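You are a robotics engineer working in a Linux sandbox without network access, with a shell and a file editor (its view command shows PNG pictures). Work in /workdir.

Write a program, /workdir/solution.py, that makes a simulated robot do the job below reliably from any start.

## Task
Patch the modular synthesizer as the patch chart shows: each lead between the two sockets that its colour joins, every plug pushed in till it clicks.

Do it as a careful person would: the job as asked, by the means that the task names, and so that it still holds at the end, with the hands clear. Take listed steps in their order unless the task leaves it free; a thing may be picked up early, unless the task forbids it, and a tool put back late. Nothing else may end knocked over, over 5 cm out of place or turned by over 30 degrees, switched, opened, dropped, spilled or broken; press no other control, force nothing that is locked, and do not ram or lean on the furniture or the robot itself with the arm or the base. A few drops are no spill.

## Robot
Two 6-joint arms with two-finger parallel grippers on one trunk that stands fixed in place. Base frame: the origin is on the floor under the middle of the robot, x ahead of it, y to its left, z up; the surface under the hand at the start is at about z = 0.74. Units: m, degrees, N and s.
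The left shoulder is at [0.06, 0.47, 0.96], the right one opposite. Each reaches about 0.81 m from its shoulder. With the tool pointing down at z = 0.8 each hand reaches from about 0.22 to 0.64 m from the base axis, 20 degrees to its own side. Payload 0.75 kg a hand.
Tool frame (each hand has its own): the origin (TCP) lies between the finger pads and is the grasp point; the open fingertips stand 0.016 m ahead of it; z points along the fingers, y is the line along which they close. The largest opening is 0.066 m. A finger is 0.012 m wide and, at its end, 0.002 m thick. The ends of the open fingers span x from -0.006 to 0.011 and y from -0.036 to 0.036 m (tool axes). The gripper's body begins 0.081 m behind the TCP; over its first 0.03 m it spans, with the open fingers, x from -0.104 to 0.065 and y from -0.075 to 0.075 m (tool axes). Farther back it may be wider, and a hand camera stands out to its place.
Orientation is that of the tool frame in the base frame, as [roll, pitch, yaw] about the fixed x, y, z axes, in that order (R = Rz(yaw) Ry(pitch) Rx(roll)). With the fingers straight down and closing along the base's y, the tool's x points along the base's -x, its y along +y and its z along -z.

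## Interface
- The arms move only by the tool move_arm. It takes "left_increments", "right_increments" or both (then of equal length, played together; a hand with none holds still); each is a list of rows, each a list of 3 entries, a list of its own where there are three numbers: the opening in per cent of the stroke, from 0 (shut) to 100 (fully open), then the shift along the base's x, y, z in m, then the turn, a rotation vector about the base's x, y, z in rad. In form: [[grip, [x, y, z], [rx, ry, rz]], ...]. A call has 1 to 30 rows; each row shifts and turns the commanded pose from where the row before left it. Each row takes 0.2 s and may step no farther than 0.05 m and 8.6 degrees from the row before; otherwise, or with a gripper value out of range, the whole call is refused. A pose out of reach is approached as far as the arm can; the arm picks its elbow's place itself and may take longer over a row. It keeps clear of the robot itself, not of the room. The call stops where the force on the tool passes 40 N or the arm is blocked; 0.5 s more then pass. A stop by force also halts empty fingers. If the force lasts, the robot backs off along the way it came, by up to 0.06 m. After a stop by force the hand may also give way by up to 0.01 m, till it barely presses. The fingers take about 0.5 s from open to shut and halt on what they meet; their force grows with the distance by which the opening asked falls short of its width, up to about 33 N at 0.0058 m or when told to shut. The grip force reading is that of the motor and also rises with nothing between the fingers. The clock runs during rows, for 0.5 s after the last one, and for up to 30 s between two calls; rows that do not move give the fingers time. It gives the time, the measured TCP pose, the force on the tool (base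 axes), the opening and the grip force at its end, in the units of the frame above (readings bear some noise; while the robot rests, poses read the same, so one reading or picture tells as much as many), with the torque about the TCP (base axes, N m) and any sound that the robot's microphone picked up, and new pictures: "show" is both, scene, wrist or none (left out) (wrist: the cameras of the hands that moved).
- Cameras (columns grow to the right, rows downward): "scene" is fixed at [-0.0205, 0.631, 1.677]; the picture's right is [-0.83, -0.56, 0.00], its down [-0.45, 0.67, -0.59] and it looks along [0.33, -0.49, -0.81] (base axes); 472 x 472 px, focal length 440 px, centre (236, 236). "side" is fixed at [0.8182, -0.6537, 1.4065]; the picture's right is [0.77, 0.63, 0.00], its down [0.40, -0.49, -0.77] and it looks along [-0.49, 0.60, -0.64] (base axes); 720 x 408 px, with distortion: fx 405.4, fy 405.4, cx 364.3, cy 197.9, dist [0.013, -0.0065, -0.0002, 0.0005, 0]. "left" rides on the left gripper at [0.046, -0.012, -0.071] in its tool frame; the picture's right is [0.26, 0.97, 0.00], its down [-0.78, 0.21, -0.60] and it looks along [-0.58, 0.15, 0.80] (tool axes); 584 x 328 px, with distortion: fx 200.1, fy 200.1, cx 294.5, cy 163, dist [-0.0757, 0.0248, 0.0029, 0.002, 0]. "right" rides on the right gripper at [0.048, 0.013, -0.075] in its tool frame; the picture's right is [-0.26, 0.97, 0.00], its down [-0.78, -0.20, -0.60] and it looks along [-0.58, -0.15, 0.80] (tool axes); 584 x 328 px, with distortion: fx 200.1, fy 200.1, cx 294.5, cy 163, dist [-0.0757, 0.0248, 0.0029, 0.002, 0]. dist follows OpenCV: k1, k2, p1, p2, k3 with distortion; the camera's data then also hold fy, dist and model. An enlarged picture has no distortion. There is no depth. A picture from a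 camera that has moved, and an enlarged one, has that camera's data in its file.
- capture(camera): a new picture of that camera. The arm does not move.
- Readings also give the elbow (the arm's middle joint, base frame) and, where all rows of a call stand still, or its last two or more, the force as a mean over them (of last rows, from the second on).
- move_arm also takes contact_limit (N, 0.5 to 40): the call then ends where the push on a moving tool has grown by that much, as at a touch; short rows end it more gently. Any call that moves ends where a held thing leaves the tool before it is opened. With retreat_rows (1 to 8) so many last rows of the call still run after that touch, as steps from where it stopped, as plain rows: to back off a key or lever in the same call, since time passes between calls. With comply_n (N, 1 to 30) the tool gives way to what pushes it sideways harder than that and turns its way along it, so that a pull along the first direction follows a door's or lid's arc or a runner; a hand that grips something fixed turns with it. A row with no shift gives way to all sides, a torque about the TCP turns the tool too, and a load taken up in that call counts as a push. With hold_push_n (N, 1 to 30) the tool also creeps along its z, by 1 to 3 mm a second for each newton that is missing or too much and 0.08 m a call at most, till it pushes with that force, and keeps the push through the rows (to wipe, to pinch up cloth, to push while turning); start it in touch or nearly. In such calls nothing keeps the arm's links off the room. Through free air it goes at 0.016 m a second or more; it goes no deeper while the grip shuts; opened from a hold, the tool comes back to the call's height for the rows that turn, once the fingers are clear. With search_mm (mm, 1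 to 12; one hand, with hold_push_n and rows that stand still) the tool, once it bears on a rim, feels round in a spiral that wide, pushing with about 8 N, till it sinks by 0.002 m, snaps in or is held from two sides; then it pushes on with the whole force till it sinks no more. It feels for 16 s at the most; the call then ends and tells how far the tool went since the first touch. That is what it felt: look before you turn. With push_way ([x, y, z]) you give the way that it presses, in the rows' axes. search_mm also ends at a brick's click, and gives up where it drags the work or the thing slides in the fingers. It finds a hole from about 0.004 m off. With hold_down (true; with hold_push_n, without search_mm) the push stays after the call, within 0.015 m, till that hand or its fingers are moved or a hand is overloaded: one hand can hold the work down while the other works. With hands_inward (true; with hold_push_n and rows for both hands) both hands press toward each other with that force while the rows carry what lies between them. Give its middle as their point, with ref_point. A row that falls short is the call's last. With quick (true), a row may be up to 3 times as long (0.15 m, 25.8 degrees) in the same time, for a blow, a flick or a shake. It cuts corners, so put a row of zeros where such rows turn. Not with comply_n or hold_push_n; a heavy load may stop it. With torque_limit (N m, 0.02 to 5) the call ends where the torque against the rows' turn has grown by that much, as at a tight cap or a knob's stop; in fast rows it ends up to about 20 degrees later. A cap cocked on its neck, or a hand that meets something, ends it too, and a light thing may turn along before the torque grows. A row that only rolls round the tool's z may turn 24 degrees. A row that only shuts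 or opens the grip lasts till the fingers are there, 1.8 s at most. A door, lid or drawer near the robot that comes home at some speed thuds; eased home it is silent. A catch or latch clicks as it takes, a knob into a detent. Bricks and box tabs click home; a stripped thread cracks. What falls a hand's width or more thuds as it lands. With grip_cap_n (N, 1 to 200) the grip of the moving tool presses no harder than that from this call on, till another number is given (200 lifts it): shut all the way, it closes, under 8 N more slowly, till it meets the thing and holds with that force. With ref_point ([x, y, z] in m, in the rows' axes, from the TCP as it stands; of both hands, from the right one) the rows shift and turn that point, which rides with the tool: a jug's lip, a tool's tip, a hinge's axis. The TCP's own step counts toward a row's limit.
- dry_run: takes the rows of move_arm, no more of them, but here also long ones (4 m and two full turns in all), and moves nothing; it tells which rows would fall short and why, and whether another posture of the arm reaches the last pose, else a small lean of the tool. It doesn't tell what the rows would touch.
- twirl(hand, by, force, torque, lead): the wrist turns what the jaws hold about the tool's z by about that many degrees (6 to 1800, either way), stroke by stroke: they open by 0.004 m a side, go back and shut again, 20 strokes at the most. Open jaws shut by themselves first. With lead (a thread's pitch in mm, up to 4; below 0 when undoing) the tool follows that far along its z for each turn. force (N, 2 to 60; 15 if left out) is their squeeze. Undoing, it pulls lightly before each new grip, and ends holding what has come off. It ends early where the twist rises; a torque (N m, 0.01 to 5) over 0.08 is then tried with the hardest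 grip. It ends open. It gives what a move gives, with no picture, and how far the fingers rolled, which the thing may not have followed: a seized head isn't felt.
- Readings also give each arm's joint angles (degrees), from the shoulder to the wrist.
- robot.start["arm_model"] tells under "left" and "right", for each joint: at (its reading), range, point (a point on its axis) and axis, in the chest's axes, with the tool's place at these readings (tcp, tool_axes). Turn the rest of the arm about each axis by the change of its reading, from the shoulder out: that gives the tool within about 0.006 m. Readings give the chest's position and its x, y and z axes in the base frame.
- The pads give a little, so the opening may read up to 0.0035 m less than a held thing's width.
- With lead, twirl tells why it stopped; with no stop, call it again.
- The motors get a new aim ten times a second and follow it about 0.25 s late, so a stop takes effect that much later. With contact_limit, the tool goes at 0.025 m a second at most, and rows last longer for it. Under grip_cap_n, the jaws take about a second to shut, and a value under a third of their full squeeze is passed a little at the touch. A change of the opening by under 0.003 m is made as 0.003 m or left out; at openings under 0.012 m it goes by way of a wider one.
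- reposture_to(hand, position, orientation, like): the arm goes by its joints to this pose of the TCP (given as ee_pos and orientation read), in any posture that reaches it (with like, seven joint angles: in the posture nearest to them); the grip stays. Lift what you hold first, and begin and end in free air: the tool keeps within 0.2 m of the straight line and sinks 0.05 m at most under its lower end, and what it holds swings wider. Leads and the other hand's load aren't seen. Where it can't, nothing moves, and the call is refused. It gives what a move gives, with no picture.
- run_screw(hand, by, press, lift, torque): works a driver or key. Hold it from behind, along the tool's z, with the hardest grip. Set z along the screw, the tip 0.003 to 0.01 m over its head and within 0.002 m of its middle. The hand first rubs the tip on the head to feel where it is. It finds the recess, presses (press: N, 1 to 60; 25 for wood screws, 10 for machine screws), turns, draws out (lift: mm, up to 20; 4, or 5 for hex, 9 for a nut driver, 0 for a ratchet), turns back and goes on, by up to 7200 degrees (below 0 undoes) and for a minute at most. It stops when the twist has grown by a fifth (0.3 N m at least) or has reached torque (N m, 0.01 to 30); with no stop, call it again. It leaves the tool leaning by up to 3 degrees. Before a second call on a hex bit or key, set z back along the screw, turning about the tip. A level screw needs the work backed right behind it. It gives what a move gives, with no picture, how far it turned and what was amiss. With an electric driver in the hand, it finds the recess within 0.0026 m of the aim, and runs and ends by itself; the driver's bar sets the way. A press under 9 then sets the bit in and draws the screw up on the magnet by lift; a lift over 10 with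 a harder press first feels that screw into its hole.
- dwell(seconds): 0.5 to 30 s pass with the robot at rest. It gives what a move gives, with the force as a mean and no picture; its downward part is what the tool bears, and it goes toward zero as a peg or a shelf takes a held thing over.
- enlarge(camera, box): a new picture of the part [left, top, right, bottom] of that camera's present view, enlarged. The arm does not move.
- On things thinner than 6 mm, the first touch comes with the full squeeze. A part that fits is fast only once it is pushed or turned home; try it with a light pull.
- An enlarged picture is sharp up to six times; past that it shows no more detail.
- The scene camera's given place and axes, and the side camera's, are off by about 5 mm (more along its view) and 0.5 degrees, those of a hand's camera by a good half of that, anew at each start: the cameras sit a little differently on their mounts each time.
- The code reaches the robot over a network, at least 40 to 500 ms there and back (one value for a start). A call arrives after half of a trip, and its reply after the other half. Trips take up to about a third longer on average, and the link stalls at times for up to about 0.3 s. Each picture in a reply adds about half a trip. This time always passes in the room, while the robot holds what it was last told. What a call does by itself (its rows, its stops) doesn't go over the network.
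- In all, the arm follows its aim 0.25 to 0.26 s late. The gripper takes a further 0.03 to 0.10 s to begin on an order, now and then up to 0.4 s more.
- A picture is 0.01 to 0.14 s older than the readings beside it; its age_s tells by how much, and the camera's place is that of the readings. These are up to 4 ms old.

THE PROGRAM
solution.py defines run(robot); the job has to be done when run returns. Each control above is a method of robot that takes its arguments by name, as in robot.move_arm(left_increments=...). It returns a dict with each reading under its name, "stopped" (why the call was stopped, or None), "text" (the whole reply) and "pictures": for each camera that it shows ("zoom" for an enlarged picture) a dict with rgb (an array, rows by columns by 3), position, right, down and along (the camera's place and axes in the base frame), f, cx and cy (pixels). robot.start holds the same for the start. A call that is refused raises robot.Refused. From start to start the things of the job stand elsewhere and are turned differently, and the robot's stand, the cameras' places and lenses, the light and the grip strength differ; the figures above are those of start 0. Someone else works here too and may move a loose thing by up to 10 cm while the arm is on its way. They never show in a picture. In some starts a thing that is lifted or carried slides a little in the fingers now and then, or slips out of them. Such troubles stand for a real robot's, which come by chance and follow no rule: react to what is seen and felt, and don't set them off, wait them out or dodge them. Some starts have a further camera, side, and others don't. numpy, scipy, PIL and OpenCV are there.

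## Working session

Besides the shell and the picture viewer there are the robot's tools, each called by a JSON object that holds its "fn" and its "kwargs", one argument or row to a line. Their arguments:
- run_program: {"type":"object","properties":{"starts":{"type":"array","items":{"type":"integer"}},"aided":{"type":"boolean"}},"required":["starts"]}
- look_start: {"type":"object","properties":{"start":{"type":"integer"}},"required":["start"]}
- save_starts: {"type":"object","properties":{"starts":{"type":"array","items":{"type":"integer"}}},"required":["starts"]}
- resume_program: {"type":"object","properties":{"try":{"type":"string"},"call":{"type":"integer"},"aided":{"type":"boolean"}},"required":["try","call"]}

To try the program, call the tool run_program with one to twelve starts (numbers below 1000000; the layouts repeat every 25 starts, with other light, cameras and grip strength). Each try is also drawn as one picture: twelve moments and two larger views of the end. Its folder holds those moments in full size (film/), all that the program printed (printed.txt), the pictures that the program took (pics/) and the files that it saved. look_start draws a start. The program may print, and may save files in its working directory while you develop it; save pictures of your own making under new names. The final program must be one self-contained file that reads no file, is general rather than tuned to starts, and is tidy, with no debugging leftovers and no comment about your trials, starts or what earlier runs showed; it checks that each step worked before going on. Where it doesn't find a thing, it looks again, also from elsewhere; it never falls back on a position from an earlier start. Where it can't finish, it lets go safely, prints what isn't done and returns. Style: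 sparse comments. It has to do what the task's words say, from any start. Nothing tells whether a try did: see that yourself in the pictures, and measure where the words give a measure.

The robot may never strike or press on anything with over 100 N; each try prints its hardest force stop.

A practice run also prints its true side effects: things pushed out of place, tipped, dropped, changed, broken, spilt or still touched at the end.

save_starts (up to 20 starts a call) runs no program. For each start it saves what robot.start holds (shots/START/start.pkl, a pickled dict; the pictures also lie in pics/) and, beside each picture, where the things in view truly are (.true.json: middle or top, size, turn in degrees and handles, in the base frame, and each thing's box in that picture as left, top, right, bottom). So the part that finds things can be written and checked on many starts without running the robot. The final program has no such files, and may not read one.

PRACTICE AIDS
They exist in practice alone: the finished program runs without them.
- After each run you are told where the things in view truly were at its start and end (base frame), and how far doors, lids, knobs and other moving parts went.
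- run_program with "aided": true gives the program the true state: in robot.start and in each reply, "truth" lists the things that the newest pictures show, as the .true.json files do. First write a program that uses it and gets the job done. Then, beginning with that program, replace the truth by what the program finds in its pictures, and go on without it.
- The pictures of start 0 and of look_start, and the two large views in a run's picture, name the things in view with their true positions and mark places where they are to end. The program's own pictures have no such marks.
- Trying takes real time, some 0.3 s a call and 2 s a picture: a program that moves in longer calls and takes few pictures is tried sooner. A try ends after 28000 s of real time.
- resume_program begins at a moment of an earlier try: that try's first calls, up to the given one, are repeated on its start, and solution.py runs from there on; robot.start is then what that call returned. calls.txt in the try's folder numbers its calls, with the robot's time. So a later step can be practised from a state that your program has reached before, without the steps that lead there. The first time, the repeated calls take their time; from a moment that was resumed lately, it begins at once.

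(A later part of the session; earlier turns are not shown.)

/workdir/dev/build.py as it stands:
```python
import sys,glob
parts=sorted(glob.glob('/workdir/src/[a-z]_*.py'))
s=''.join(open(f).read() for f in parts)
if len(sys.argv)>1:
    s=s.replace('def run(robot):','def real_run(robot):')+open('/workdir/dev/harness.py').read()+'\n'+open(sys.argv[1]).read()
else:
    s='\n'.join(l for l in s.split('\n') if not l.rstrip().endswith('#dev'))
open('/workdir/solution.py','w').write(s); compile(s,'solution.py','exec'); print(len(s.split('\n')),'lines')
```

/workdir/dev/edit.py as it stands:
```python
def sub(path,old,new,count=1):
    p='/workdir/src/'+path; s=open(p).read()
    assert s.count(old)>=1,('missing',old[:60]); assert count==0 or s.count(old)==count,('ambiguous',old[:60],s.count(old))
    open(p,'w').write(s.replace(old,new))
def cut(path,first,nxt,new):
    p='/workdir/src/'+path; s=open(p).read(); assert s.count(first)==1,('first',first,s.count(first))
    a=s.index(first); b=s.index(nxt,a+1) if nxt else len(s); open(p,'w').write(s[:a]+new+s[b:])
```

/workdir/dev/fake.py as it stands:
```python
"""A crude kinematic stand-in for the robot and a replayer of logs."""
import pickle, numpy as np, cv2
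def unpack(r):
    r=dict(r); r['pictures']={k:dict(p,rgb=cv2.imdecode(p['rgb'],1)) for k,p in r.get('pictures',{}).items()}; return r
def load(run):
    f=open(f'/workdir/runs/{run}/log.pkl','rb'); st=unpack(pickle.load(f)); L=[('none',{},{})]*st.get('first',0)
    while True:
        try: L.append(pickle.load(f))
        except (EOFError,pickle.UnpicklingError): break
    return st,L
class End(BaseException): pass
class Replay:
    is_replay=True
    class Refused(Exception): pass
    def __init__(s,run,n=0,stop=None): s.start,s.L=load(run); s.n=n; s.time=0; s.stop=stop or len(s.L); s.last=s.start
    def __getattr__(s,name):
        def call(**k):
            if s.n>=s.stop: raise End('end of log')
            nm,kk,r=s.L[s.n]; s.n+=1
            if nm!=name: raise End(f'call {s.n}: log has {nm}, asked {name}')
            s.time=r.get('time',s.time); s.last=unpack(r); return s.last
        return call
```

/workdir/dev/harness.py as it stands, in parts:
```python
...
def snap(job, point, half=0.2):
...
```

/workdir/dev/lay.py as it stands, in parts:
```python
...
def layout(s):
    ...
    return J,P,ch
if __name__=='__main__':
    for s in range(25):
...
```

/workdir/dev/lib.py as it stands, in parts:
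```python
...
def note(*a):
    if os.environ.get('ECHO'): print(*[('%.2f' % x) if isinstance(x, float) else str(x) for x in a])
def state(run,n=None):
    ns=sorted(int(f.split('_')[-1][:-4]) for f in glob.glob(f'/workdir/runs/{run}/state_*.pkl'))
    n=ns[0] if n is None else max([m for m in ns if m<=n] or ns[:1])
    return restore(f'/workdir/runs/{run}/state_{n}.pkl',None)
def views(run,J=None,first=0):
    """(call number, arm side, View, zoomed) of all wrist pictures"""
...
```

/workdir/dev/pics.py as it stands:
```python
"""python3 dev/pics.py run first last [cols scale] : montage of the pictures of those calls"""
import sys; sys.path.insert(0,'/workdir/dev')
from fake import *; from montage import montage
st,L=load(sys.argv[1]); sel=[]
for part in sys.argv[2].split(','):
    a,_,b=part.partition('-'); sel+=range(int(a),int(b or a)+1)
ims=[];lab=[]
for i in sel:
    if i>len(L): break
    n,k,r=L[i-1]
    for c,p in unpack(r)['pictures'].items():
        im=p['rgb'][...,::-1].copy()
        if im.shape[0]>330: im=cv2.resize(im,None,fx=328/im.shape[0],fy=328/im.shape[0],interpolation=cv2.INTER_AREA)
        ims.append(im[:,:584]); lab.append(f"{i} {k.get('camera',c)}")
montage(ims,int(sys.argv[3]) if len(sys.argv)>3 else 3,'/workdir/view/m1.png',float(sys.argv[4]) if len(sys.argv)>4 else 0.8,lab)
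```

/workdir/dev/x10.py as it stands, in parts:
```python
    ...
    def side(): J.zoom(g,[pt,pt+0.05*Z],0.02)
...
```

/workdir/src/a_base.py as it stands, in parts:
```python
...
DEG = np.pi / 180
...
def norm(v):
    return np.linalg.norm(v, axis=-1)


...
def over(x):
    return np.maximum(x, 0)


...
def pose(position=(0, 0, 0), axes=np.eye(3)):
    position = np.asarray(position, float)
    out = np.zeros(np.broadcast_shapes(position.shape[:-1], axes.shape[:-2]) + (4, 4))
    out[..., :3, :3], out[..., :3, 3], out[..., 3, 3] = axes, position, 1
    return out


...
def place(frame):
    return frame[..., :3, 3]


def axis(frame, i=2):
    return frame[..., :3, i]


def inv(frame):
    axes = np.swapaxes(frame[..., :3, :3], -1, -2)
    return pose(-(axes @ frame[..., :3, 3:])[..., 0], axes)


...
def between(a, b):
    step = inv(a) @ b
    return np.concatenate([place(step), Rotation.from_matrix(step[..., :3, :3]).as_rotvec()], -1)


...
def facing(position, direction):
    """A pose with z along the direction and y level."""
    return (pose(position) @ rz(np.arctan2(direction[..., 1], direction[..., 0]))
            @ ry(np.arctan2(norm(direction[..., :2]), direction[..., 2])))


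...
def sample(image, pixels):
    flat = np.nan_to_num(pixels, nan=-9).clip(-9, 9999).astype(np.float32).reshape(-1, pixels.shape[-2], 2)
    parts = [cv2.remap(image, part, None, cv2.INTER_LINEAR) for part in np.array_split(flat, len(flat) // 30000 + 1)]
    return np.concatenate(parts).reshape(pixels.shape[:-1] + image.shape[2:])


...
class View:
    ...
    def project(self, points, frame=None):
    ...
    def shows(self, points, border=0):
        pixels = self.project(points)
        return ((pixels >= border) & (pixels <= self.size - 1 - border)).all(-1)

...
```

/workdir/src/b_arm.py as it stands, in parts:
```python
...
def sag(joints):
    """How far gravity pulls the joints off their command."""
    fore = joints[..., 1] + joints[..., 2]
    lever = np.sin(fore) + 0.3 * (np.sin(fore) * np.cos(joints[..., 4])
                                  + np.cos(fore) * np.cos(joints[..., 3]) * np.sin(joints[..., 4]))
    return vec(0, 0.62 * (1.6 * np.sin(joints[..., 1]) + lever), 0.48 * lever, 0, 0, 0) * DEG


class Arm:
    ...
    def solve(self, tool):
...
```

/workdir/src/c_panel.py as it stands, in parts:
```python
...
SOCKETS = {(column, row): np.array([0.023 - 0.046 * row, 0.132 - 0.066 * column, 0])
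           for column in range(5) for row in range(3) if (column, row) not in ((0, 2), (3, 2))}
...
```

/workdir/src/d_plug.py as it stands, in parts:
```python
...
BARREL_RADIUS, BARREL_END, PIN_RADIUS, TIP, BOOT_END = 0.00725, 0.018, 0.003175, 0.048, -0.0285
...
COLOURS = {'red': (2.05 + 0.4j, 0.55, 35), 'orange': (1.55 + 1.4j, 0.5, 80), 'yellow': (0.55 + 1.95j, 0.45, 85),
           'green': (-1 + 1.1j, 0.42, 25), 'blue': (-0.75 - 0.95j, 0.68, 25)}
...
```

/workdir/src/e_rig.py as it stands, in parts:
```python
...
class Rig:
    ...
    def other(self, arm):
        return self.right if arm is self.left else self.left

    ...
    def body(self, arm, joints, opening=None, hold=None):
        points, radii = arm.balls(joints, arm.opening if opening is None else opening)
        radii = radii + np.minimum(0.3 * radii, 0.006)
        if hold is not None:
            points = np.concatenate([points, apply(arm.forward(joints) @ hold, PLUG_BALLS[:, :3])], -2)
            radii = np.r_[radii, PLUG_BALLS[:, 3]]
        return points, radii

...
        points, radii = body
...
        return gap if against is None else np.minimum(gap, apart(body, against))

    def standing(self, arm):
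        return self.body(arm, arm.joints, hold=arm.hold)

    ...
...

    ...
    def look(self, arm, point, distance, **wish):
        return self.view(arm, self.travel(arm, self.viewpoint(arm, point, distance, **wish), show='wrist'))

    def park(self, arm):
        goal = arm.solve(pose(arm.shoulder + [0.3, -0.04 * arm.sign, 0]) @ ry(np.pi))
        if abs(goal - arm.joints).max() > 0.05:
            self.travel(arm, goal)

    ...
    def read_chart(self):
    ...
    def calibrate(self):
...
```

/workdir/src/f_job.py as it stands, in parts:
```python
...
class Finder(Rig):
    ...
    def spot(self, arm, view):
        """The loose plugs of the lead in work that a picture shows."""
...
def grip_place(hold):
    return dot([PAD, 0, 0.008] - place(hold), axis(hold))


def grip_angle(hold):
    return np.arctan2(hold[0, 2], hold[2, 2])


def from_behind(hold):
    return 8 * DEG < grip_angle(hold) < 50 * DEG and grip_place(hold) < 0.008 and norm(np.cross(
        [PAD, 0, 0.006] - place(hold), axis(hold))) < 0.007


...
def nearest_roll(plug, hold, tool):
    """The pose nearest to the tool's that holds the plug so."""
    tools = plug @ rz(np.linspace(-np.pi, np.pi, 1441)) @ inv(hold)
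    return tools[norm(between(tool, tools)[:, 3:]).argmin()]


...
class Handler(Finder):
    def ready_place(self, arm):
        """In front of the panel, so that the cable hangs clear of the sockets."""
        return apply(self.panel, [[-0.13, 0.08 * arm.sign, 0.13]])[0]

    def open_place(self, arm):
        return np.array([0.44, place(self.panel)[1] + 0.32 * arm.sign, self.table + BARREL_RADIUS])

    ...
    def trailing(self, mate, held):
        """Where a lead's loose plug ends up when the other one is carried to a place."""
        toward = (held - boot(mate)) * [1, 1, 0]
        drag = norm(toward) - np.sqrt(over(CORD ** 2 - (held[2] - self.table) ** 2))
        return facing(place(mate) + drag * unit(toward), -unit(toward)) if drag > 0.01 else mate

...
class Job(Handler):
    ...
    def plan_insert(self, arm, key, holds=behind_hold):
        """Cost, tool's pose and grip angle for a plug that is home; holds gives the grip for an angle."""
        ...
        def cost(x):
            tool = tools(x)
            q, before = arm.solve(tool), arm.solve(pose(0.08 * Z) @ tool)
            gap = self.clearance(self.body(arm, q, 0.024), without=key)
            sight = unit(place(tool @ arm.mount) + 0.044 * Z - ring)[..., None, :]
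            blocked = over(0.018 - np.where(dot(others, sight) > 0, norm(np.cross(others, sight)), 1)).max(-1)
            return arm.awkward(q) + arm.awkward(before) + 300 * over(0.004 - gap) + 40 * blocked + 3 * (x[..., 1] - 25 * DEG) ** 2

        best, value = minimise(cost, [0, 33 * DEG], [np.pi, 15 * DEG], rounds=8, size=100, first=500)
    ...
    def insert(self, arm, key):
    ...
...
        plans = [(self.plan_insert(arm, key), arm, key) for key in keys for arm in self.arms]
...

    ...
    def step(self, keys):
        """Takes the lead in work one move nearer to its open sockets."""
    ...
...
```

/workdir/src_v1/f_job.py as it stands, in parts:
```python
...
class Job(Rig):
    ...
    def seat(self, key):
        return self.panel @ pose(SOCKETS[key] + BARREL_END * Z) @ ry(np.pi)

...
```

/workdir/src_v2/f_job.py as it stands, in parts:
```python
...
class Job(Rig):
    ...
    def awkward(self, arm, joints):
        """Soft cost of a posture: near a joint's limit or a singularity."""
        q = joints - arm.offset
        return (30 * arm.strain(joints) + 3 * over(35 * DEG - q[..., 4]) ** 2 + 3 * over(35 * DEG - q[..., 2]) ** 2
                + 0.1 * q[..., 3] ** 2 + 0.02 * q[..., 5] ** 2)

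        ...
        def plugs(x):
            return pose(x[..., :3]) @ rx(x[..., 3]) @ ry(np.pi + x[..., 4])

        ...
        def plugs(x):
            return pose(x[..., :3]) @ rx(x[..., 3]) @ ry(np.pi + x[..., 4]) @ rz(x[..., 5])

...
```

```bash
            # After a miss the pin slides in from the side, which shoves a cable off the hole.
            aside = self.free_side(arm, view, ring) * (attempt % 2)
            self.glide(arm, pose(aside + (PIN_LENGTH + 0.006) * Z) @ home, 0.04)
            self.settle(arm, pose(aside + (PIN_LENGTH + 0.005) * Z) @ home, 0.0018)
            if aside.any():
                self.glide(arm, pose(aside + PIN_LENGTH * Z) @ home, 0.02)
                self.glide(arm, pose(PIN_LENGTH * Z) @ home, 0.01)
            self.glide(arm, pose((PIN_LENGTH - 0.003) * Z) @ home, 0.02)
            left = place(arm.tool - home)[2]
            note('down', (place(arm.tool) - place(home)) * 1000, arm.wrench[:3]) #dev
            for _ in range(3):
                before, left = left, self.press(arm, home, 2.5, 2, 0.004)
                if left < PIN_LENGTH - 0.006 or before - left < 0.001:
                    break
            if left < PIN_LENGTH - 0.006:
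                return home
            # The tip rests on the ring, which tells its distance from the camera better than a picture does.
            self.relax(arm)
            _, ring, view = self.line_up(arm, key)
            sight = ends(arm.tool @ arm.hold)[1] + PIN_RADIUS * Z - place(view.pose)
            error = sight * ((place(ring) + PIN_RADIUS * Z - place(view.pose))[2] / sight[2] - 1)
            note('stalled', error * 1000) #dev
            error *= norm(error) < 0.004
            self.glide(arm, pose(0.014 * Z) @ arm.tool, 0.04)
        raise Failed('the pin did not find its socket')

    def push_home(self, arm, key, home, forces):
        clicks = self.clicks
        try:
            for force in forces:
                if self.press(arm, home, force, 4) < -0.005 or self.clicks > clicks:
                    break
            self.relax(arm)
        finally:
            if self.clicks > clicks:
                self.unclicked.discard(key)
            self.let_go(arm, 0.07)
        snap(self, place(self.panel) + [-0.05, 0, 0], 0.3) #dev

    def insert(self, arm, key):
        value, tool, _ = self.plan_insert(arm, key, lambda angle: arm.hold)
        if self.other(arm).hold is None:
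            self.park(self.other(arm))
        else:
            self.stand_by(self.other(arm), key, tool)
        view = self.view(arm, self.travel(arm, arm.solve(pose((PIN_LENGTH + 0.06) * Z) @ tool), show='wrist'))
        if self.panel_moved(arm, view):
            return
        self.inspect(arm)
        if from_behind(arm.hold):
            self.glide(arm, pose((PIN_LENGTH + 0.014) * Z) @ nearest_roll(self.seat(key), arm.hold, tool))
            checkpoint(self) #dev
            home = self.enter(arm, key)
            self.seated[key] = self.colour
            self.unclicked.add(key)
            self.push_home(arm, key, home, BARREL_FORCES)

    def standing_plug(self, view, key):
        """How far a plug stands out of its socket, with the picture's score."""
        plug, score = fit_plug([view], self.seated[key], near(self.seat(key) @ pose(-0.008 * Z)), [0.002, 0.002, 0.03, 0.05, 0.05], True)
        note('stands', key, place(inv(self.seat(key)) @ plug) * 1000, score) #dev
        return place(plug - self.seat(key))[2], score

    def drive_home(self, key):
        """Pushes on the back of a plug that stands in its socket but has not clicked."""
        plans = [(*self.plan_insert(arm, key, shoulder_hold)[:2], arm) for arm in self.arms if arm.hold is None]
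        _, home, arm = min(plans, key=lambda plan: plan[0])
        if self.other(arm).hold is None:
            self.park(self.other(arm))
        arm.grip = 0.03
        self.travel(arm, arm.solve(pose(0.02 * Z) @ home @ pose(-0.035 * Z)))
        height, score = self.standing_plug(self.zoom(arm, ends(self.seat(key)), 0.025), key)
        if score < 0.55 or height > PIN_LENGTH - 0.002:
            self.last_seen[self.seated.pop(key)] = place(self.seat(key))
            self.unclicked.discard(key)
            raise Failed('the plug does not stand in its socket')
        self.glide(arm, pose((max(height, 0) + 0.003) * Z) @ home, 0.04)
        self.settle(arm, pose((max(height, 0) + 0.003) * Z) @ home, 0.0015)
        self.set_grip(arm, 0)
        note('on boot', arm.opening * 1000) #dev
        self.push_home(arm, key, home, SHOULDER_FORCES)
        if key in self.unclicked:
            if abs(height) > 0.0015:
                raise Failed('the plug did not click')
            self.unclicked.discard(key)

    def choose(self, keys, handy):
        """The socket to do next, with its arm and grip angle; handy is the arm that can get the plug soonest."""
        plans = [(self.plan_insert(arm, key), arm, key) for key in keys for arm in self.arms]
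        (_, _, angle), arm, key = min(plans, key=lambda p: p[0][0] + 2 * (p[1] is not handy) + 3 * p[1].sign * SOCKETS[p[2]][1])
        return key, arm, angle

    def fetch(self, arms, keys, views=14):
        """Picks up a loose plug: by its pin for the other arm, by its barrel if it has to come back to this one."""
        plugs = self.find(arms, views)
        choices = [min(((self.plan_pick(arm, plug)[0] + norm(place(plug) - arm.shoulder), arm, plug) for arm in arms),
                       key=lambda choice: choice[0]) for plug in plugs]
        # The harder one first, as the other is drawn along.
        choices.sort(key=lambda choice: -choice[0] if choice[0] < 4 else choice[0])
        _, arm, plug = choices[0]
        if self.other(arm).hold is None:
            self.park(self.other(arm))
        self.pick(arm, plug, self.choose(keys, self.other(arm))[1] is not arm)
        if len(choices) > 1:
            self.tow(arm, choices[1][2])

    def step(self, keys):
        """Takes the lead in work one move nearer to its open sockets."""
        holders = sorted((arm for arm in self.arms if arm.hold is not None), key=lambda arm: not from_behind(arm.hold))
        if not holders:
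            return self.fetch(self.arms, keys)
        holder, other = holders[0], self.other(holders[0])
        by_pin = grip_place(holder.hold) > BARREL_END
        key, arm, angle = self.choose(keys, other if by_pin else holder)
        if arm is holder and from_behind(holder.hold):
            if len(keys) > 1 and other.hold is None and not self.single:
                self.single = True
                return self.fetch([other], [each for each in keys if each != key], 4)
            self.insert(arm, key)
        elif other.hold is not None:
            self.put_down(other)
        elif arm is other and by_pin:
            self.hand_over(holder, behind_hold(angle))
        elif arm is holder and not by_pin:
            self.hand_over(holder, grasp(-80 * DEG, PIN_GRIP + 0.001, 0.008))
        else:
            self.put_down(holder)

    def recover(self, start_over):
        """Gets the hands out of contact, and empties those whose grip is in doubt."""
        for arm in self.arms:
            if arm.hold is not None and arm.opening < 0.0015:
                arm.hold, self.last_seen[self.colour] = None, place(arm.tool)
            if arm.hold is None and arm.grip < 0.01:
                self.set_grip(arm, 0.026)
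            if self.clearance(self.standing(arm)) < 0.02:
                self.glide(arm, pose(0.05 * Z) @ arm.tool)
        for arm in self.arms:
            if arm.hold is not None and (start_over or not fits(arm.opening, arm.anchor)):
                self.put_down(arm)

    def patch_lead(self, colour):
        self.colour, self.single, troubles, pending = colour, False, 0, False
        for _ in range(24):
            keys = [key for key in self.patch[colour] if key not in self.seated]
            loose = [key for key in self.patch[colour] if key in self.unclicked]
            try:
                if pending:
                    self.recover(troubles % 3 == 0)
                    pending = False
                if troubles >= MOST_TROUBLES or not keys + loose:
                    break
                checkpoint(self) #dev
                self.drive_home(loose[0]) if loose else self.step(keys)
            except Failed as trouble:
                print('%s lead: %s' % (colour, trouble))
                note('TROUBLE', trouble) #dev
                snap(self, place(self.panel), 0.5) #dev
                troubles, pending = troubles + 1, True
                if troubles > MOST_TROUBLES + 1:
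                    break

    def work(self):
        if not self.patch:
            self.calibrate()
            self.patch = self.read_chart()
        # Near sockets first: the cables hang toward the robot.
        for colour in sorted(self.patch, key=lambda c: (sorted(-row for _, row in self.patch[c])[::-1], -max(self.patch[c])[0])):
            self.patch_lead(colour)
        for arm in self.arms:
            self.park(arm)


BARREL_FORCES, SHOULDER_FORCES, MOST_TROUBLES = (7, 12, 17, 20, 23, 25), (6, 14, 20, 25, 29, 32), 6
EOF
cat > /tmp/e.py <<'EOF'
import sys; sys.path.insert(0,'/workdir/dev')
from edit import *
sub('a_base.py','''class Failed(Exception):
    pass
''','''class Failed(Exception):
    pass


class Unreachable(Failed):
    pass
''')
sub('a_base.py','''    random = np.random.default_rng(0)
''','')
sub('a_base.py','''DEG = np.pi / 180
''','''DEG = np.pi / 180
random = np.random.default_rng(0)
''')
sub('b_arm.py','''    def balls(self''','''    def awkward(self, joints):
        """Soft cost of a posture: near a joint's limit or a singularity."""
        q = joints - self.offset
        return (30 * self.strain(joints) + 3 * over(35 * DEG - q[..., 4]) ** 2 + 3 * over(35 * DEG - q[..., 2]) ** 2
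                + 0.1 * q[..., 3] ** 2 + 0.02 * q[..., 5] ** 2)

    def balls(self''')
sub('b_arm.py','self.grip, self.cast = STROKE, 0','self.grip, self.cast, self.adrift = STROKE, 0, False')
sub('b_arm.py','''        self.opening = reply[self.side + '_opening']
''','''        self.opening, self.angles = reply[self.side + '_opening'], reply[self.side + '_joint angles']
''')
sub('d_plug.py','''# How far apart the two plugs of a lead may be without pulling it taut.
LEASH = 0.33''','''# A lead's length between its plugs, and how far apart they may be held.
CORD, LEASH = 0.39, 0.33''')
sub('d_plug.py','''def outline(''','''def coloured(view):
    return np.max([colour_map(view, colour) for colour in COLOURS], 0)


def outline(''')
sub('e_rig.py','''        reply = getattr(self.robot, name)(**arguments)
''','''        try:
            reply = getattr(self.robot, name)(**arguments)
        except self.robot.Refused as refusal:
            raise Failed('%s was refused: %s' % (name, refusal))
''')
sub('e_rig.py','def room(self, points):','def room(self, points, without=None):')
sub('e_rig.py','''        posts = [(knob, 0.011, 0.017) for knob in KNOBS] + [(SOCKETS[key], BARREL_RADIUS, 0.052) for key in self.seated]''',
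'''        posts = [(knob, 0.011, 0.017) for knob in KNOBS]
        posts += [(SOCKETS[key], BARREL_RADIUS, 0.052) for key in self.seated if key != without]''')
sub('e_rig.py','''    def clearance(self, body, against=None):
        points, radii = body
        gap = (self.room(points) - radii).min(-1)''','''    def clearance(self, body, against=None, without=None):
        points, radii = body
        gap = (self.room(points, without) - radii).min(-1)''')
sub('e_rig.py','''                arm.command = arm.reading - sag(arm.joints) - arm.yielding(arm.reading, arm.wrench)
''','''                arm.command, arm.adrift = arm.reading - sag(arm.joints), True
''')
sub('e_rig.py','''        rest = arm.reading - sag(arm.joints)
        if abs(arm.command - rest).max() > 3 * DEG and norm(arm.wrench[:3]) < 15:
            arm.command = rest
        return reply
''','''        return reply

    def resync(self, arm):
        """Sets the commanded pose anew, since a stop leaves it unknown."""
        tool = arm.forward(arm.command)
        self.call('reposture_to', hand=arm.side, position=place(tool).tolist(), like=list(arm.angles),
                  orientation=Rotation.from_matrix(tool[:3, :3]).as_euler('xyz', degrees=True).tolist())
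        arm.adrift = False
''')
sub('e_rig.py',"raise Failed('a straight move is out of reach')","raise Unreachable('a straight move is out of reach')")
sub('e_rig.py',"raise Failed('no free way for","raise Unreachable('no free way for")
sub('e_rig.py',"raise Failed('no view for","raise Unreachable('no view for")
cut('e_rig.py','    def settle(','    def set_grip','''    def settle(self, arm, tool, tolerance):
        miss = between(arm.tool, tool)
        if norm(miss[:3]) > tolerance or norm(miss[3:]) > 1.5 * DEG:
            self.glide(arm, tool, 0.05)

''')
sub('e_rig.py','''        return self.follow(arm, self.route(arm, goal), 0.2''','''        if arm.adrift and self.clearance(self.standing(arm), self.standing(self.other(arm))) > 0.015:
            self.resync(arm)
        return self.follow(arm, self.route(arm, goal), 0.2''')
sub('e_rig.py','''    def read_chart(self):''','''    def panel_moved(self, arm, view):
        """Whether the synthesizer has left its place; if so, it is found again."""
        rings = find_rings(view, self.panel, (0.08, 0.17))
        note('rings', len(rings), (norm(RINGS[:, None] - rings).min(0) < 0.004).sum()) #dev
        if (norm(RINGS[:, None] - rings).min(0) < 0.004).sum() > max(1, len(rings) / 2):
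            return False
        for distance in (0.24, 0.3):
            view = self.look(arm, place(self.panel), distance)
            sighting = sight_panel(view, self.panel)
            if sighting:
                panel = self.level(view, sighting[0])
                if norm(apply(panel, RINGS) - apply(self.panel, RINGS)).max() > 0.004:
                    self.panel = panel
                    return True
                break
        return False

    def read_chart(self):''')
cut('e_rig.py','    def glimpse(self):','    def panel_moved','''    def level(self, view, camera):
        """The panel's pose on the table, from a camera's pose in its frame."""
        panel = view.pose @ inv(camera)
        ray = place(panel) - place(view.pose)
        middle = place(panel) + ray * (place(self.panel)[2] - place(panel)[2]) / ray[2]
        return pose(middle) @ rz(np.arctan2(panel[1, 0], panel[0, 0]))

    def glimpse(self):
        """A rough place of the panel, from the fixed camera."""
        picture = self.call('capture', camera='scene')['pictures']['scene']
        view = View(picture, camera_pose(picture))
        sighting = sight_panel(view, self.panel)
        if sighting:
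            self.panel = self.level(view, sighting[0])

''')
sub('e_rig.py','''def apart(body, other):''','''def bulk(body):
    """A body without its fingers."""
    return body[0][..., 2 * len(FINGER_BALLS):, :], body[1][2 * len(FINGER_BALLS):]


def apart(body, other):''')
sub('f_job.py','''        view = self.view(arm, self.travel(arm, arm.solve(pose((PIN_LENGTH + 0.06) * Z) @ tool), show='wrist'))
        if self.panel_moved(arm, view):
            return
''','''        above = arm.solve(pose((PIN_LENGTH + 0.06) * Z) @ tool)
        if self.panel_moved(arm, self.view(arm, self.travel(arm, above, show='wrist'))):
            return
        if abs(above - arm.joints).max() > 0.1:
            self.travel(arm, above)
''')
sub('f_job.py',"self.patch, self.unclicked = {}, set()","self.patch, self.unclicked, self.single = {}, set(), False")
EOF
python3 /tmp/e.py && python3 dev/build.py dev/x11.py && cat > dev/p1.py <<'EOF'
from lay import *
import time
# offline dry check of the planners on the layouts
class Dry(Job):
    def travel(s,arm,goal,**k):
        p=s.route(arm,goal); arm.reading=goal-arm.offset; return {}
    def glide(s,arm,tool,*a,**k): arm.reading=arm.solve(tool)-arm.offset
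    def set_grip(s,arm,o): arm.grip=arm.opening=o
PATCH={'orange':[(3,1),(4,1)],'green':[(2,2),(4,0)],'blue':[(1,2),(2,0)],'yellow':[(0,1),(3,0)],'red':[(0,0),(1,0)]}
for s in map(int,sys.argv[1:]):
    J,P,_=layout(s); J.__class__=Dry; print('layout',s,place(J.panel))
    for c,keys in PATCH.items():
        J.colour=c; t=time.time(); A=J.left if c in('orange','green','yellow') else J.right; B=J.other(A); keys=list(keys); line=c
        while keys:
            key,arm,angle=J.choose(keys,B); v=J.plan_insert(arm,key); line+=f' | {key} {arm.side} {angle/DEG:.0f} v{v[0]:.2f}'
            J.seated[key]=c; keys.remove(key)
        print('  ',line,round(time.time()-t,1))
EOF
python3 dev/p1.py 0 1 2 3 4 5
```

```text
1711 lines
layout 0 [0.43 0.03 0.8 ]
   orange | (3, 1) right 23 v0.00 | (4, 1) right 20 v0.03 0.3
   green | (2, 2) right 25 v0.00 | (4, 0) right 23 v0.08 0.2
   blue | (2, 0) left 25 v0.00 | (1, 2) left 19 v0.04 0.3
   yellow | (0, 1) right 48 v0.63 | (3, 0) right 24 v0.06 0.3
   red | (1, 0) left 23 v0.00 | (0, 0) left 22 v0.09 0.3
layout 1 [ 0.5  -0.07  0.8 ]
   orange | (3, 1) right 23 v0.01 | (4, 1) right 21 v0.02 0.2
   green | (2, 2) right 23 v0.01 | (4, 0) right 22 v0.05 0.2
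   blue | (1, 2) left 25 v0.00 | (2, 0) left 41 v0.30 0.3
   yellow | (0, 1) right 28 v0.01 | (3, 0) right 21 v0.06 0.2
   red | (1, 0) left 28 v0.01 | (0, 0) left 24 v0.06 0.3
layout 2 [ 0.46 -0.    0.8 ]
   orange | (3, 1) right 24 v0.00 | (4, 1) right 21 v0.02 0.2
   green | (2, 2) right 25 v0.00 | (4, 0) right 22 v0.08 0.3
   blue | (2, 0) left 25 v0.00 | (1, 2) left 22 v0.01 0.3
   yellow | (0, 1) right 39 v0.20 | (3, 0) right 22 v0.08 0.3
   red | (1, 0) left 25 v0.00 | (0, 0) left 19 v0.09 0.3
layout 3 [ 0.42 -0.08  0.8 ]
   orange | (3, 1) right 19 v0.04 | (4, 1) right 18 v0.07 0.2
   green | (2, 2) right 20 v0.04 | (4, 0) right 21 v0.08 0.3
   blue | (2, 0) left 29 v0.02 | (1, 2) left 24 v0.00 0.3
   yellow | (0, 1) right 25 v0.00 | (3, 0) right 21 v0.08 0.3
   red | (1, 0) left 25 v0.00 | (0, 0) left 23 v0.06 0.3
layout 4 [ 0.43 -0.09  0.8 ]
   orange | (3, 1) right 19 v0.05 | (4, 1) right 18 v0.09 0.2
   green | (2, 2) right 20 v0.04 | (4, 0) right 20 v0.10 0.2
   blue | (2, 0) left 36 v0.12 | (1, 2) left 25 v0.00 0.3
   yellow | (0, 1) right 25 v0.00 | (3, 0) right 21 v0.10 0.3
   red | (1, 0) left 25 v0.00 | (0, 0) left 23 v0.07 0.3
layout 5 [ 0.5  -0.01  0.8 ]
   orange | (3, 1) right 25 v0.00 | (4, 1) right 24 v0.00 0.2
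   green | (2, 2) right 25 v0.00 | (4, 0) right 22 v0.04 0.2
   blue | (2, 0) left 30 v0.03 | (1, 2) left 24 v0.00 0.2
   yellow | (0, 1) right 39 v0.20 | (3, 0) right 22 v0.06 0.3
   red | (1, 0) left 25 v0.00 | (0, 0) left 23 v0.07 0.3
```

```bash
cd /workdir && cat > /tmp/e.py <<'EOF'
import sys; sys.path.insert(0,'/workdir/dev')
from edit import *
sub('f_job.py','''            return arm.awkward(q) + arm.awkward(before) + 300 * over(0.004 - gap) + 40 * blocked + 3 * (x[..., 1] - 25 * DEG) ** 2
''','''            return (arm.awkward(q) + arm.awkward(before) + 300 * over(0.004 - gap) + 40 * blocked
                    + 3 * (x[..., 1] - 25 * DEG) ** 2 + 30 * over(abs(x[..., 1] - 30 * DEG) - 13 * DEG))
''')
sub('f_job.py','8 * DEG < grip_angle(hold) < 50 * DEG','8 * DEG < grip_angle(hold) < 52 * DEG')
sub('f_job.py','''        if arm is holder and from_behind(holder.hold):
''','''        if arm is holder and from_behind(arm.hold) and self.plan_insert(arm, key, lambda _: arm.hold)[0] < value + 3:
''')
sub('f_job.py','key, arm, angle = self.choose(keys, other if by_pin else holder)','(value, _, angle), arm, key = self.choose(keys, other if by_pin else holder)')
sub('f_job.py','''        (_, _, angle), arm, key = min(plans, key=lambda p: p[0][0] + 2 * (p[1] is not handy) + 3 * p[1].sign * SOCKETS[p[2]][1])
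        return key, arm, angle
''','''        return min(plans, key=lambda p: p[0][0] + 1.2 * (p[1] is not handy) + 3 * p[1].sign * SOCKETS[p[2]][1])
''')
sub('f_job.py','"""The socket to do next, with its arm and grip angle; handy','"""The plan, arm and socket to go on with; handy')
sub('f_job.py',"value, tool, _ = self.plan_insert(arm, key, lambda angle: arm.hold)","tool = self.plan_insert(arm, key, lambda _: arm.hold)[1]")
EOF
python3 /tmp/e.py && cat > dev/p1.py <<'EOF'
from lay import *
import time
# offline dry check of the planners and the step logic on the layouts
class Dry(Job):
    def follow(s,arm,path,*a,**k):
        g=s.clearance(s.body(arm,path,hold=arm.hold),s.standing(s.other(arm))); s.log.append(f'{arm.side[0]}{g.min()*1000:.0f}')
        arm.reading=path[-1]-arm.offset; arm.opening=arm.grip if arm.hold is None else arm.opening; return {}
    def set_grip(s,arm,o): arm.grip=arm.opening=o
    def take(s,arm,plug,tool):
        arm.hold=arm.anchor=inv(arm.tool)@plug; arm.opening=0.0047 if grip_place(arm.hold)>0.02 else 0.0137; s.log.append(f'[{arm.side[0]} takes {grip_angle(arm.hold)/DEG:.0f} {grip_place(arm.hold)*1000:.0f}]')
    def inspect(s,*a): pass
    def zoom(s,*a): pass
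    def view(s,*a): pass
    def panel_moved(s,*a): return False
    def clutter(s,*a): return np.zeros((0,3))
    def locate(s,v,c,g): return s.target,1
    def find(s,arms,views=0): return list(s.P[s.colour])
    def pick(s,arm,plug,by_pin):
        s.target=plug; Job.pick(s,arm,plug,by_pin); s.P[s.colour]=[p for p in s.P[s.colour] if p is not plug]
    def tow(s,arm,mate):
        n=len(s.log); Job.tow(s,arm,mate)
        if len(s.log)>n: s.log.append('TOWED'); mate=facing(s.open_place(arm),X)
        s.P[s.colour]=[s.trailing(mate,s.ready_place(arm))]
    def put_down(s,arm):
        h=arm.hold; s.log.append('PUTDOWN'); Job.put_down(s,arm); s.P[s.colour].append(facing([*s.last_seen[s.colour][:2],s.table+BARREL_RADIUS],X))
    def enter(s,arm,key): return nearest_roll(s.seat(key),arm.hold,arm.tool)
    def press(s,arm,home,*a): arm.reading=arm.solve(home)-arm.offset; s.clicks+=1; s.log.append('CLICK'); return 0
    def relax(s,arm): pass
    def plan_handover(s,g,h):
        r=Job.plan_handover(s,g,h); return r
fit_plug_real=fit_plug
import lib; lib.fit_plug=lambda v,c,model,*a: (model(np.zeros(5)),1); lib.snap=lambda *a:0; lib.checkpoint=lambda *a:0
PATCH={'orange':[(3,1),(4,1)],'green':[(2,2),(4,0)],'blue':[(1,2),(2,0)],'yellow':[(0,1),(3,0)],'red':[(0,0),(1,0)]}
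def dry(s):
    J,P,_=layout(s); J.__class__=Dry; J.P=P; J.patch=PATCH; return J
if __name__=='__main__':
  for s in map(int,sys.argv[1:]):
    J=dry(s); print('layout',s,place(J.panel))
    for c in PATCH:
        if len(J.P.get(c,[]))<2: J.seated.update({k:c for k in PATCH[c]}); continue
        J.log=[]; t=time.time(); J.patch_lead(c); print('  ',c,round(time.time()-t,1),' '.join(J.log))
EOF
python3 dev/p1.py 0 4 11
```

```text
layout 0 [0.43 0.03 0.8 ]
   orange 5.6 l14 l11 l-1 [l takes -82 34] l2 l48 r29 r11 r6 [r takes 23 -0] l8 l37 l16 l-1 [l takes -85 34] l2 l40 r37 r13 CLICK r4 l62 r14 r11 r6 [r takes 20 -0] l8 l41 r57 r13 CLICK r4
   green 5.8 r31 l45 l16 l-1 [l takes -85 34] l2 l52 r14 r12 r6 [r takes 25 -0] l8 l39 l16 l-1 [l takes -91 33] l2 l53 r42 r13 CLICK r4 r31 l85 r14 r11 r6 [r takes 23 -0] l8 l42 r37 r13 CLICK r4
   blue 7.0 r30 r16 r-1 [r takes -86 34] r2 r34 l14 l12 l6 [l takes 25 -0] r8 r36 r16 r-1 [r takes -90 33] r2 r40 l36 l13 CLICK l4 l33 r88 l13 l11 l6 [l takes 19 -0] r8 r43 l57 l13 CLICK l4
   yellow 6.8 l32 l16 l-1 [l takes -88 35] l2 l47 r14 r11 r6 [r takes 23 -0] l8 l37 l16 l-1 [l takes -87 34] l2 l40 r37 r13 CLICK r4 l72 r18 r13 r6 [r takes 45 -1] l8 l38 r59 r13 CLICK r-3
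   red 8.5 r22 r-0 r-1 [r takes -88 34] r2 r37 l14 l11 l6 [l takes 23 -0] r8 r41 r16 r-1 [r takes -87 34] r2 r40 l39 l13 CLICK l4 r59 l14 l11 l6 [l takes 21 -0] r8 r43 l37 l13 CLICK l4
layout 4 [ 0.43 -0.09  0.8 ]
orange lead: the orange plug cannot be reached
   orange 9.9 l20 l9 l-1 [l takes -65 -14] l1 l49 TOWED l114 r34 r22 r10 [r takes -80 35] l4 r38 l18 l13 l6 [l takes 43 -1] r8 r34 l56 l13 CLICK l4 l38 l16 l-1 [l takes -83 34] l2 l41 r13 r11 r6 [r takes 18 -0] l8 l44 r39 r13 CLICK r4
   green 5.5 r29 l45 l16 l-1 [l takes -88 34] l2 l51 r14 r11 r6 [r takes 20 -0] l8 l37 l16 l-1 [l takes -91 34] l2 l41 r35 r13 CLICK r4 r31 l93 r14 r11 r6 [r takes 21 -0] l8 l44 r34 r13 CLICK r4
   blue 6.7 r31 r16 r-1 [r takes -87 34] r2 r42 l16 l12 l6 [l takes 36 -1] r8 r42 r16 r-1 [r takes -87 35] r2 r40 l36 l13 CLICK l4 r49 l14 l12 l6 [l takes 25 -0] r8 r41 l41 l13 CLICK l4
   yellow 7.3 l35 l16 l-1 [l takes -83 35] l2 l47 r14 r12 r6 [r takes 25 -0] l8 l37 l16 l-1 [l takes -88 34] l2 l54 r33 r13 CLICK r4 r33 l62 r13 r11 r6 [r takes 19 -0] l8 l45 r37 r13 CLICK r4
   red 8.7 r33 r16 r-1 [r takes -86 34] r2 r52 l14 l12 l6 [l takes 25 -0] r8 r40 r16 r-1 [r takes -85 34] r2 r38 l36 l13 CLICK l4 r73 l14 l11 l6 [l takes 23 -0] r8 r41 l37 l13 CLICK l4
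layout 11 [0.45 0.01 0.8 ]
   orange 7.5 l3 l-1 l-1 [l takes -84 35] l2 l38 r29 r11 r6 [r takes 24 -0] l8 l44 l16 l-1 [l takes -86 33] l2 l40 r34 r13 CLICK r4 l59 r14 r11 r6 [r takes 21 -0] l8 l43 r57 r13 CLICK r4
   green 6.7 r31 l45 l16 l-1 [l takes -87 34] l2 l48 r14 r12 r6 [r takes 25 -0] l8 l39 l16 l-1 [l takes -87 35] l2 l43 r38 r13 CLICK r4 r33 l108 r14 r11 r6 [r takes 21 -0] l8 l44 r37 r13 CLICK r4
   blue 7.8 r29 r16 r-1 [r takes -89 34] r2 r50 l14 l12 l6 [l takes 25 -0] r8 r39 r16 r-1 [r takes -88 34] r2 r41 l38 l13 CLICK l4 l33 r108 l14 l11 l6 [l takes 21 -0] r8 r43 l52 l13 CLICK l4
   yellow 8.2 l30 l16 l-1 [l takes -87 34] l2 l39 r17 r13 r6 [r takes 41 -1] l8 l42 l16 l-1 [l takes -88 34] l2 l52 r33 r13 CLICK r4 r27 l60 r14 r11 r6 [r takes 23 -0] l8 l44 r37 r13 CLICK r4
   red 9.0 r35 r16 r-1 [r takes -85 33] r2 r41 l14 l11 l6 [l takes 24 -0] r8 r40 r16 r-1 [r takes -85 33] r2 r40 l33 l13 CLICK l4 r82 l13 l11 l6 [l takes 19 -0] r8 r42 l37 l13 CLICK l4
```

```bash
cd /workdir && cat > /tmp/e.py <<'EOF'
import sys; sys.path.insert(0,'/workdir/dev')
from edit import *
sub('f_job.py','''        # The harder one first, as the other is drawn along.
        choices.sort(key=lambda choice: -choice[0] if choice[0] < 4 else choice[0])''','''        # Of two easy ones the harder first, as the other is drawn along.
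        choices.sort(key=lambda choice: -choice[0] if choice[0] < 1.6 else choice[0])''')
EOF
python3 /tmp/e.py; cat > dev/c8.py <<'EOF'
from lib import *
import time
for run in [f'014_start{s}' for s in (0,6,7,16,21)]:
    T=pickle.load(open(f'runs/{run}/plugs.pkl','rb')); J=state(run); J.last_seen={}
    for i,side,v,z in views(run,J,28):
        if z: continue
        t0=time.time(); line=f'{run} {i}'; zooms=[]
        def zoom(*a): zooms.append(1); return v
        J.zoom=zoom
        for a in J.arms: a.hold=None
        for c in COLOURS:
            J.colour=c
            P=np.array([t['centre'] for t in T if t['name'].startswith(c)])
            vis=[p for p in P if v.shows(p,6) and sample(v.rgb,v.project(p[None])).max()>50]
            F=J.spot(getattr(J,side),v); good=[f for f in F if norm(P-place(f)-0.01*axis(f)).min()<0.016 and axis(f)[0]>0.6]
            if vis or F: line+=f' | {c} {len(good)}/{len(vis)}'+(f' BAD{len(F)-len(good)}' if len(F)>len(good) else '')
        print(line,len(zooms),round(time.time()-t0,1))
EOF
python3 dev/c8.py; cat dev/c7.py | head -20
```

```text
014_start0 37 | yellow 2/2 | green 2/2 0 1.5
014_start0 38 | orange 2/2 | green 2/2 0 1.1
014_start0 39 | orange 2/2 | green 0/1 1 1.5
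014_start0 41 | yellow 2/2 | green 1/1 0 0.8
014_start0 43 | orange 0/1 | green 2/2 0 1.0
014_start0 46 | red 2/2 | blue 2/2 2 1.7
014_start0 47 | blue 2/2 0 0.7
014_start0 48 | red 2/2 | blue 2/2 0 1.2
014_start0 50 | blue 2/2 0 1.0
014_start6 37 | orange 2/2 | yellow 2/2 | green 2/2 0 1.6
014_start6 38 | yellow 2/2 | green 2/2 0 1.2
014_start6 39 | orange 2/2 | yellow 1/1 | green 2/2 0 2.0
014_start6 41 | yellow 2/2 | green 2/2 0 1.2
014_start6 43 | green 2/2 0 0.7
014_start6 46 | red 2/2 | blue 0/1 0 0.5
014_start6 47 | blue 2/2 0 0.5
014_start6 48 | red 2/2 | orange 0/2 | blue 2/2 2 2.1
014_start6 50 | blue 2/2 0 0.5
014_start7 37 | orange 2/2 | yellow 2/2 | green 2/2 0 1.6
014_start7 38 | yellow 2/2 | green 2/2 0 1.0
014_start7 39 | orange 2/2 | yellow 1/1 | green 2/2 0 1.4
014_start7 41 | yellow 2/2 0 0.5
014_start7 43 | green 2/2 0 1.1
014_start7 46 | red 0/1 | blue 2/2 1 1.6
014_start7 47 | red 0/2 0 0.7
014_start7 48 | red 2/2 0 0.6
014_start7 50 | red 1/1 | blue 2/2 2 2.0
014_start16 39 | orange 1/1 | yellow 2/2 | green 2/2 0 1.3
014_start16 40 | orange 2/2 | green 2/2 0 1.1
014_start16 41 | orange 2/2 | green 2/2 0 1.1
014_start16 43 | orange 2/2 | yellow 2/2 | green 2/2 0 1.6
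014_start16 45 | orange 0/1 | green 2/2 1 2.1
014_start16 48 | red 1/1 | blue 1/2 1 1.3
014_start16 49 | red 2/2 | blue 2/2 2 2.0
014_start16 50 | red 2/2 | blue 2/2 0 1.1
014_start16 52 | red 0/2 | blue 2/2 2 2.8
014_start21 37 | orange 1/2 BAD1 | yellow 2/2 | green 2/2 1 2.5
014_start21 38 | orange 0/2 | yellow 0/2 | green 2/2 8 9.2
014_start21 39 | red 0/1 | orange 2/2 | yellow 0/1 | green 2/1 1 2.2
014_start21 41 | yellow 2/2 | green 0/0 BAD1 1 3.1
014_start21 43 | green 2/2 0 0.6
014_start21 46 | red 1/1 | blue 2/2 0 1.0
014_start21 47 | red 2/2 | blue 2/2 0 1.1
014_start21 48 | red 2/2 | blue 2/2 0 1.1
014_start21 50 | red 2/2 | blue 2/2 0 1.2
from lib import *
for i,side,v,z in views('013_start11'):
    if i in (36,38,43,45,51,55,61):
        m=colour_map(v.rgb,'yellow'); b=blur(v.rgb,0.7); px=b[(m>0.5)&(b.max(2)<130)]
        o=np.argsort(px[:,0]); print(i,len(px),[px[o[int(q*len(o))]].round().tolist() for q in (0.1,0.3,0.5,0.7,0.9)])
D=pickle.load(open('dev/barrel_px2.pkl','rb'))
for s,i,side,c,px,_ in D:
    if s==11 or (s in(0,21)):
        o=np.argsort(px.max(1)); print(s,i,c,[px[o[int(q*len(o))-10:int(q*len(o))+10]].mean(0).round().tolist() for q in (0.06,0.2,0.5,0.7,0.9)])
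```

```bash
cd /workdir && python3 dev/pics.py 014_start21 37-43 2 1.3 && ls runs/014_start21 && head -c 1500 runs/014_start21/printed.txt
```

```text
calls.txt
film
film.png
log.pkl
notes.txt
pics
plugs.pkl
printed.txt
solution.py
state_25.pkl
```

View /workdir/view/m1.png

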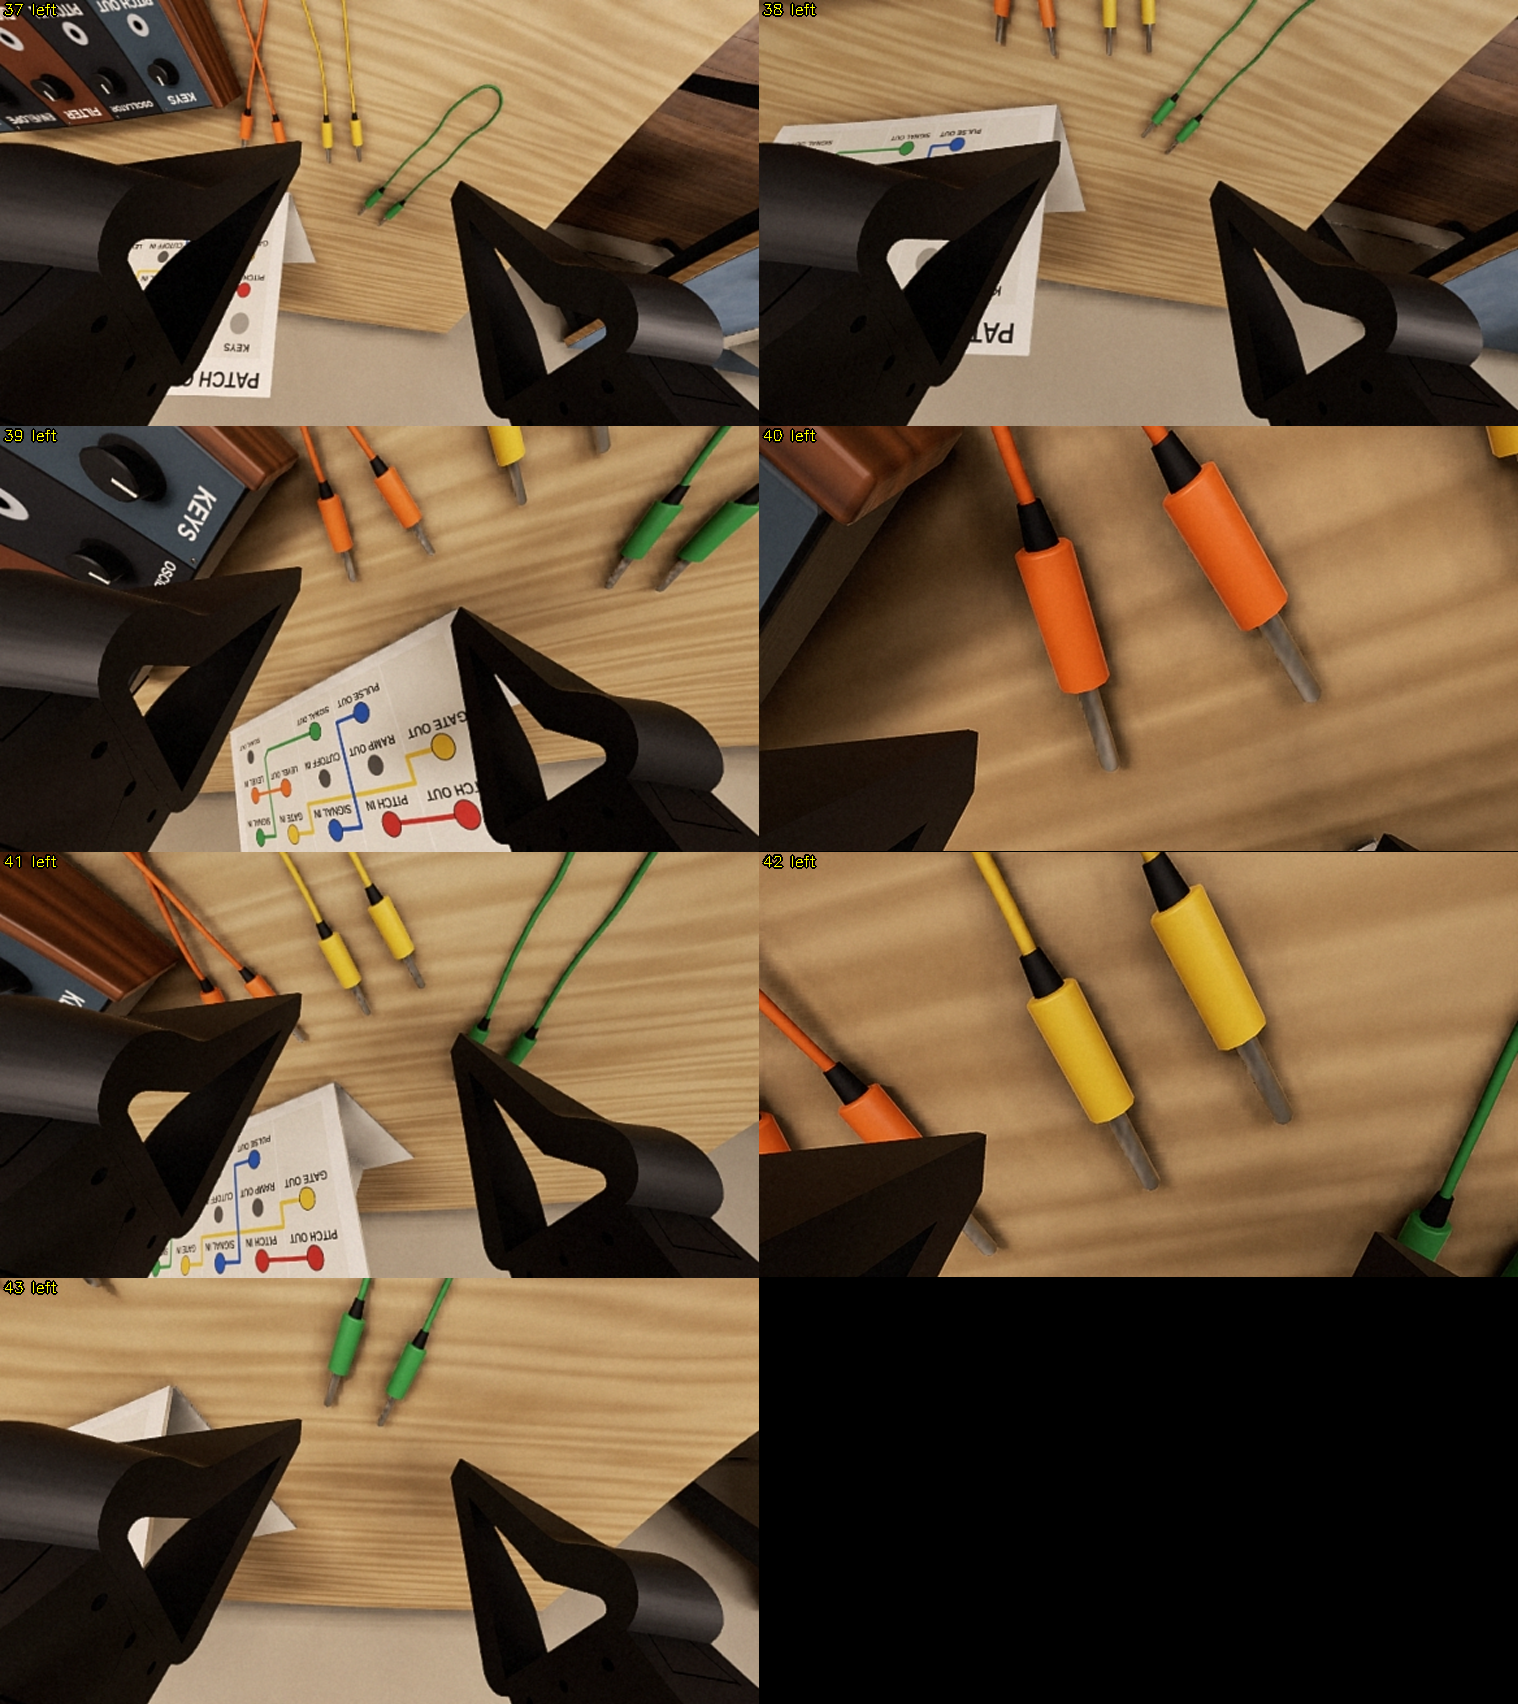

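```bash
cd /workdir && cat > dev/x13.py <<'EOF'
TESTS={29:('orange',''),31:('blue',''),32:('red',''),25:('orange',''),38:('yellow',''),36:('green',''),41:('orange',''),45:('yellow',''),46:('orange',''),
       27:('red','shoulder'),28:('blue','down'),30:('green','miss')}
def experiment(robot):
    global BARREL_FORCES, MOST_TROUBLES
    colour,kind=TESTS[int(os.getcwd().split('start')[-1])]; MOST_TROUBLES=3
    J=Job(robot); J.calibrate(); J.patch=J.read_chart()
    a=J.right
    for off in (0,0.01,0):
        before=a.tool; a.command=a.command+off*np.array([1,0,0,0,0,0]); J.resync(a); note('resync',between(before,a.tool)[:3]*1000,(a.command-a.reading+sag(a.joints))/DEG,robot.last['text'][-150:].replace('\n',' '))
    if kind=='shoulder': BARREL_FORCES=(7,12)
    if kind=='miss':
        real=J.line_up; count=[0]
        def wrong(arm,key):
            h,r,v=real(arm,key); count[0]+=1
            return (pose([0.003,0.003,0])@h if count[0]==1 else h),r,v
        J.line_up=wrong; globals()['checkpoint']=lambda j:0
    if kind=='down':
        J.colour=colour; J.step(J.patch[colour]); J.step(J.patch[colour]); J.put_down(next(x for x in J.arms if x.hold is not None)); snap(J,place(J.panel),0.5)
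    J.patch_lead(colour); note('DONE',J.seated,J.unclicked); print('DONE',J.seated,J.unclicked,robot.time)
    for arm in J.arms: J.park(arm)
    J.look(J.left,place(J.panel),0.27)
EOF
python3 dev/build.py dev/x13.py
```

```text
1730 lines
```

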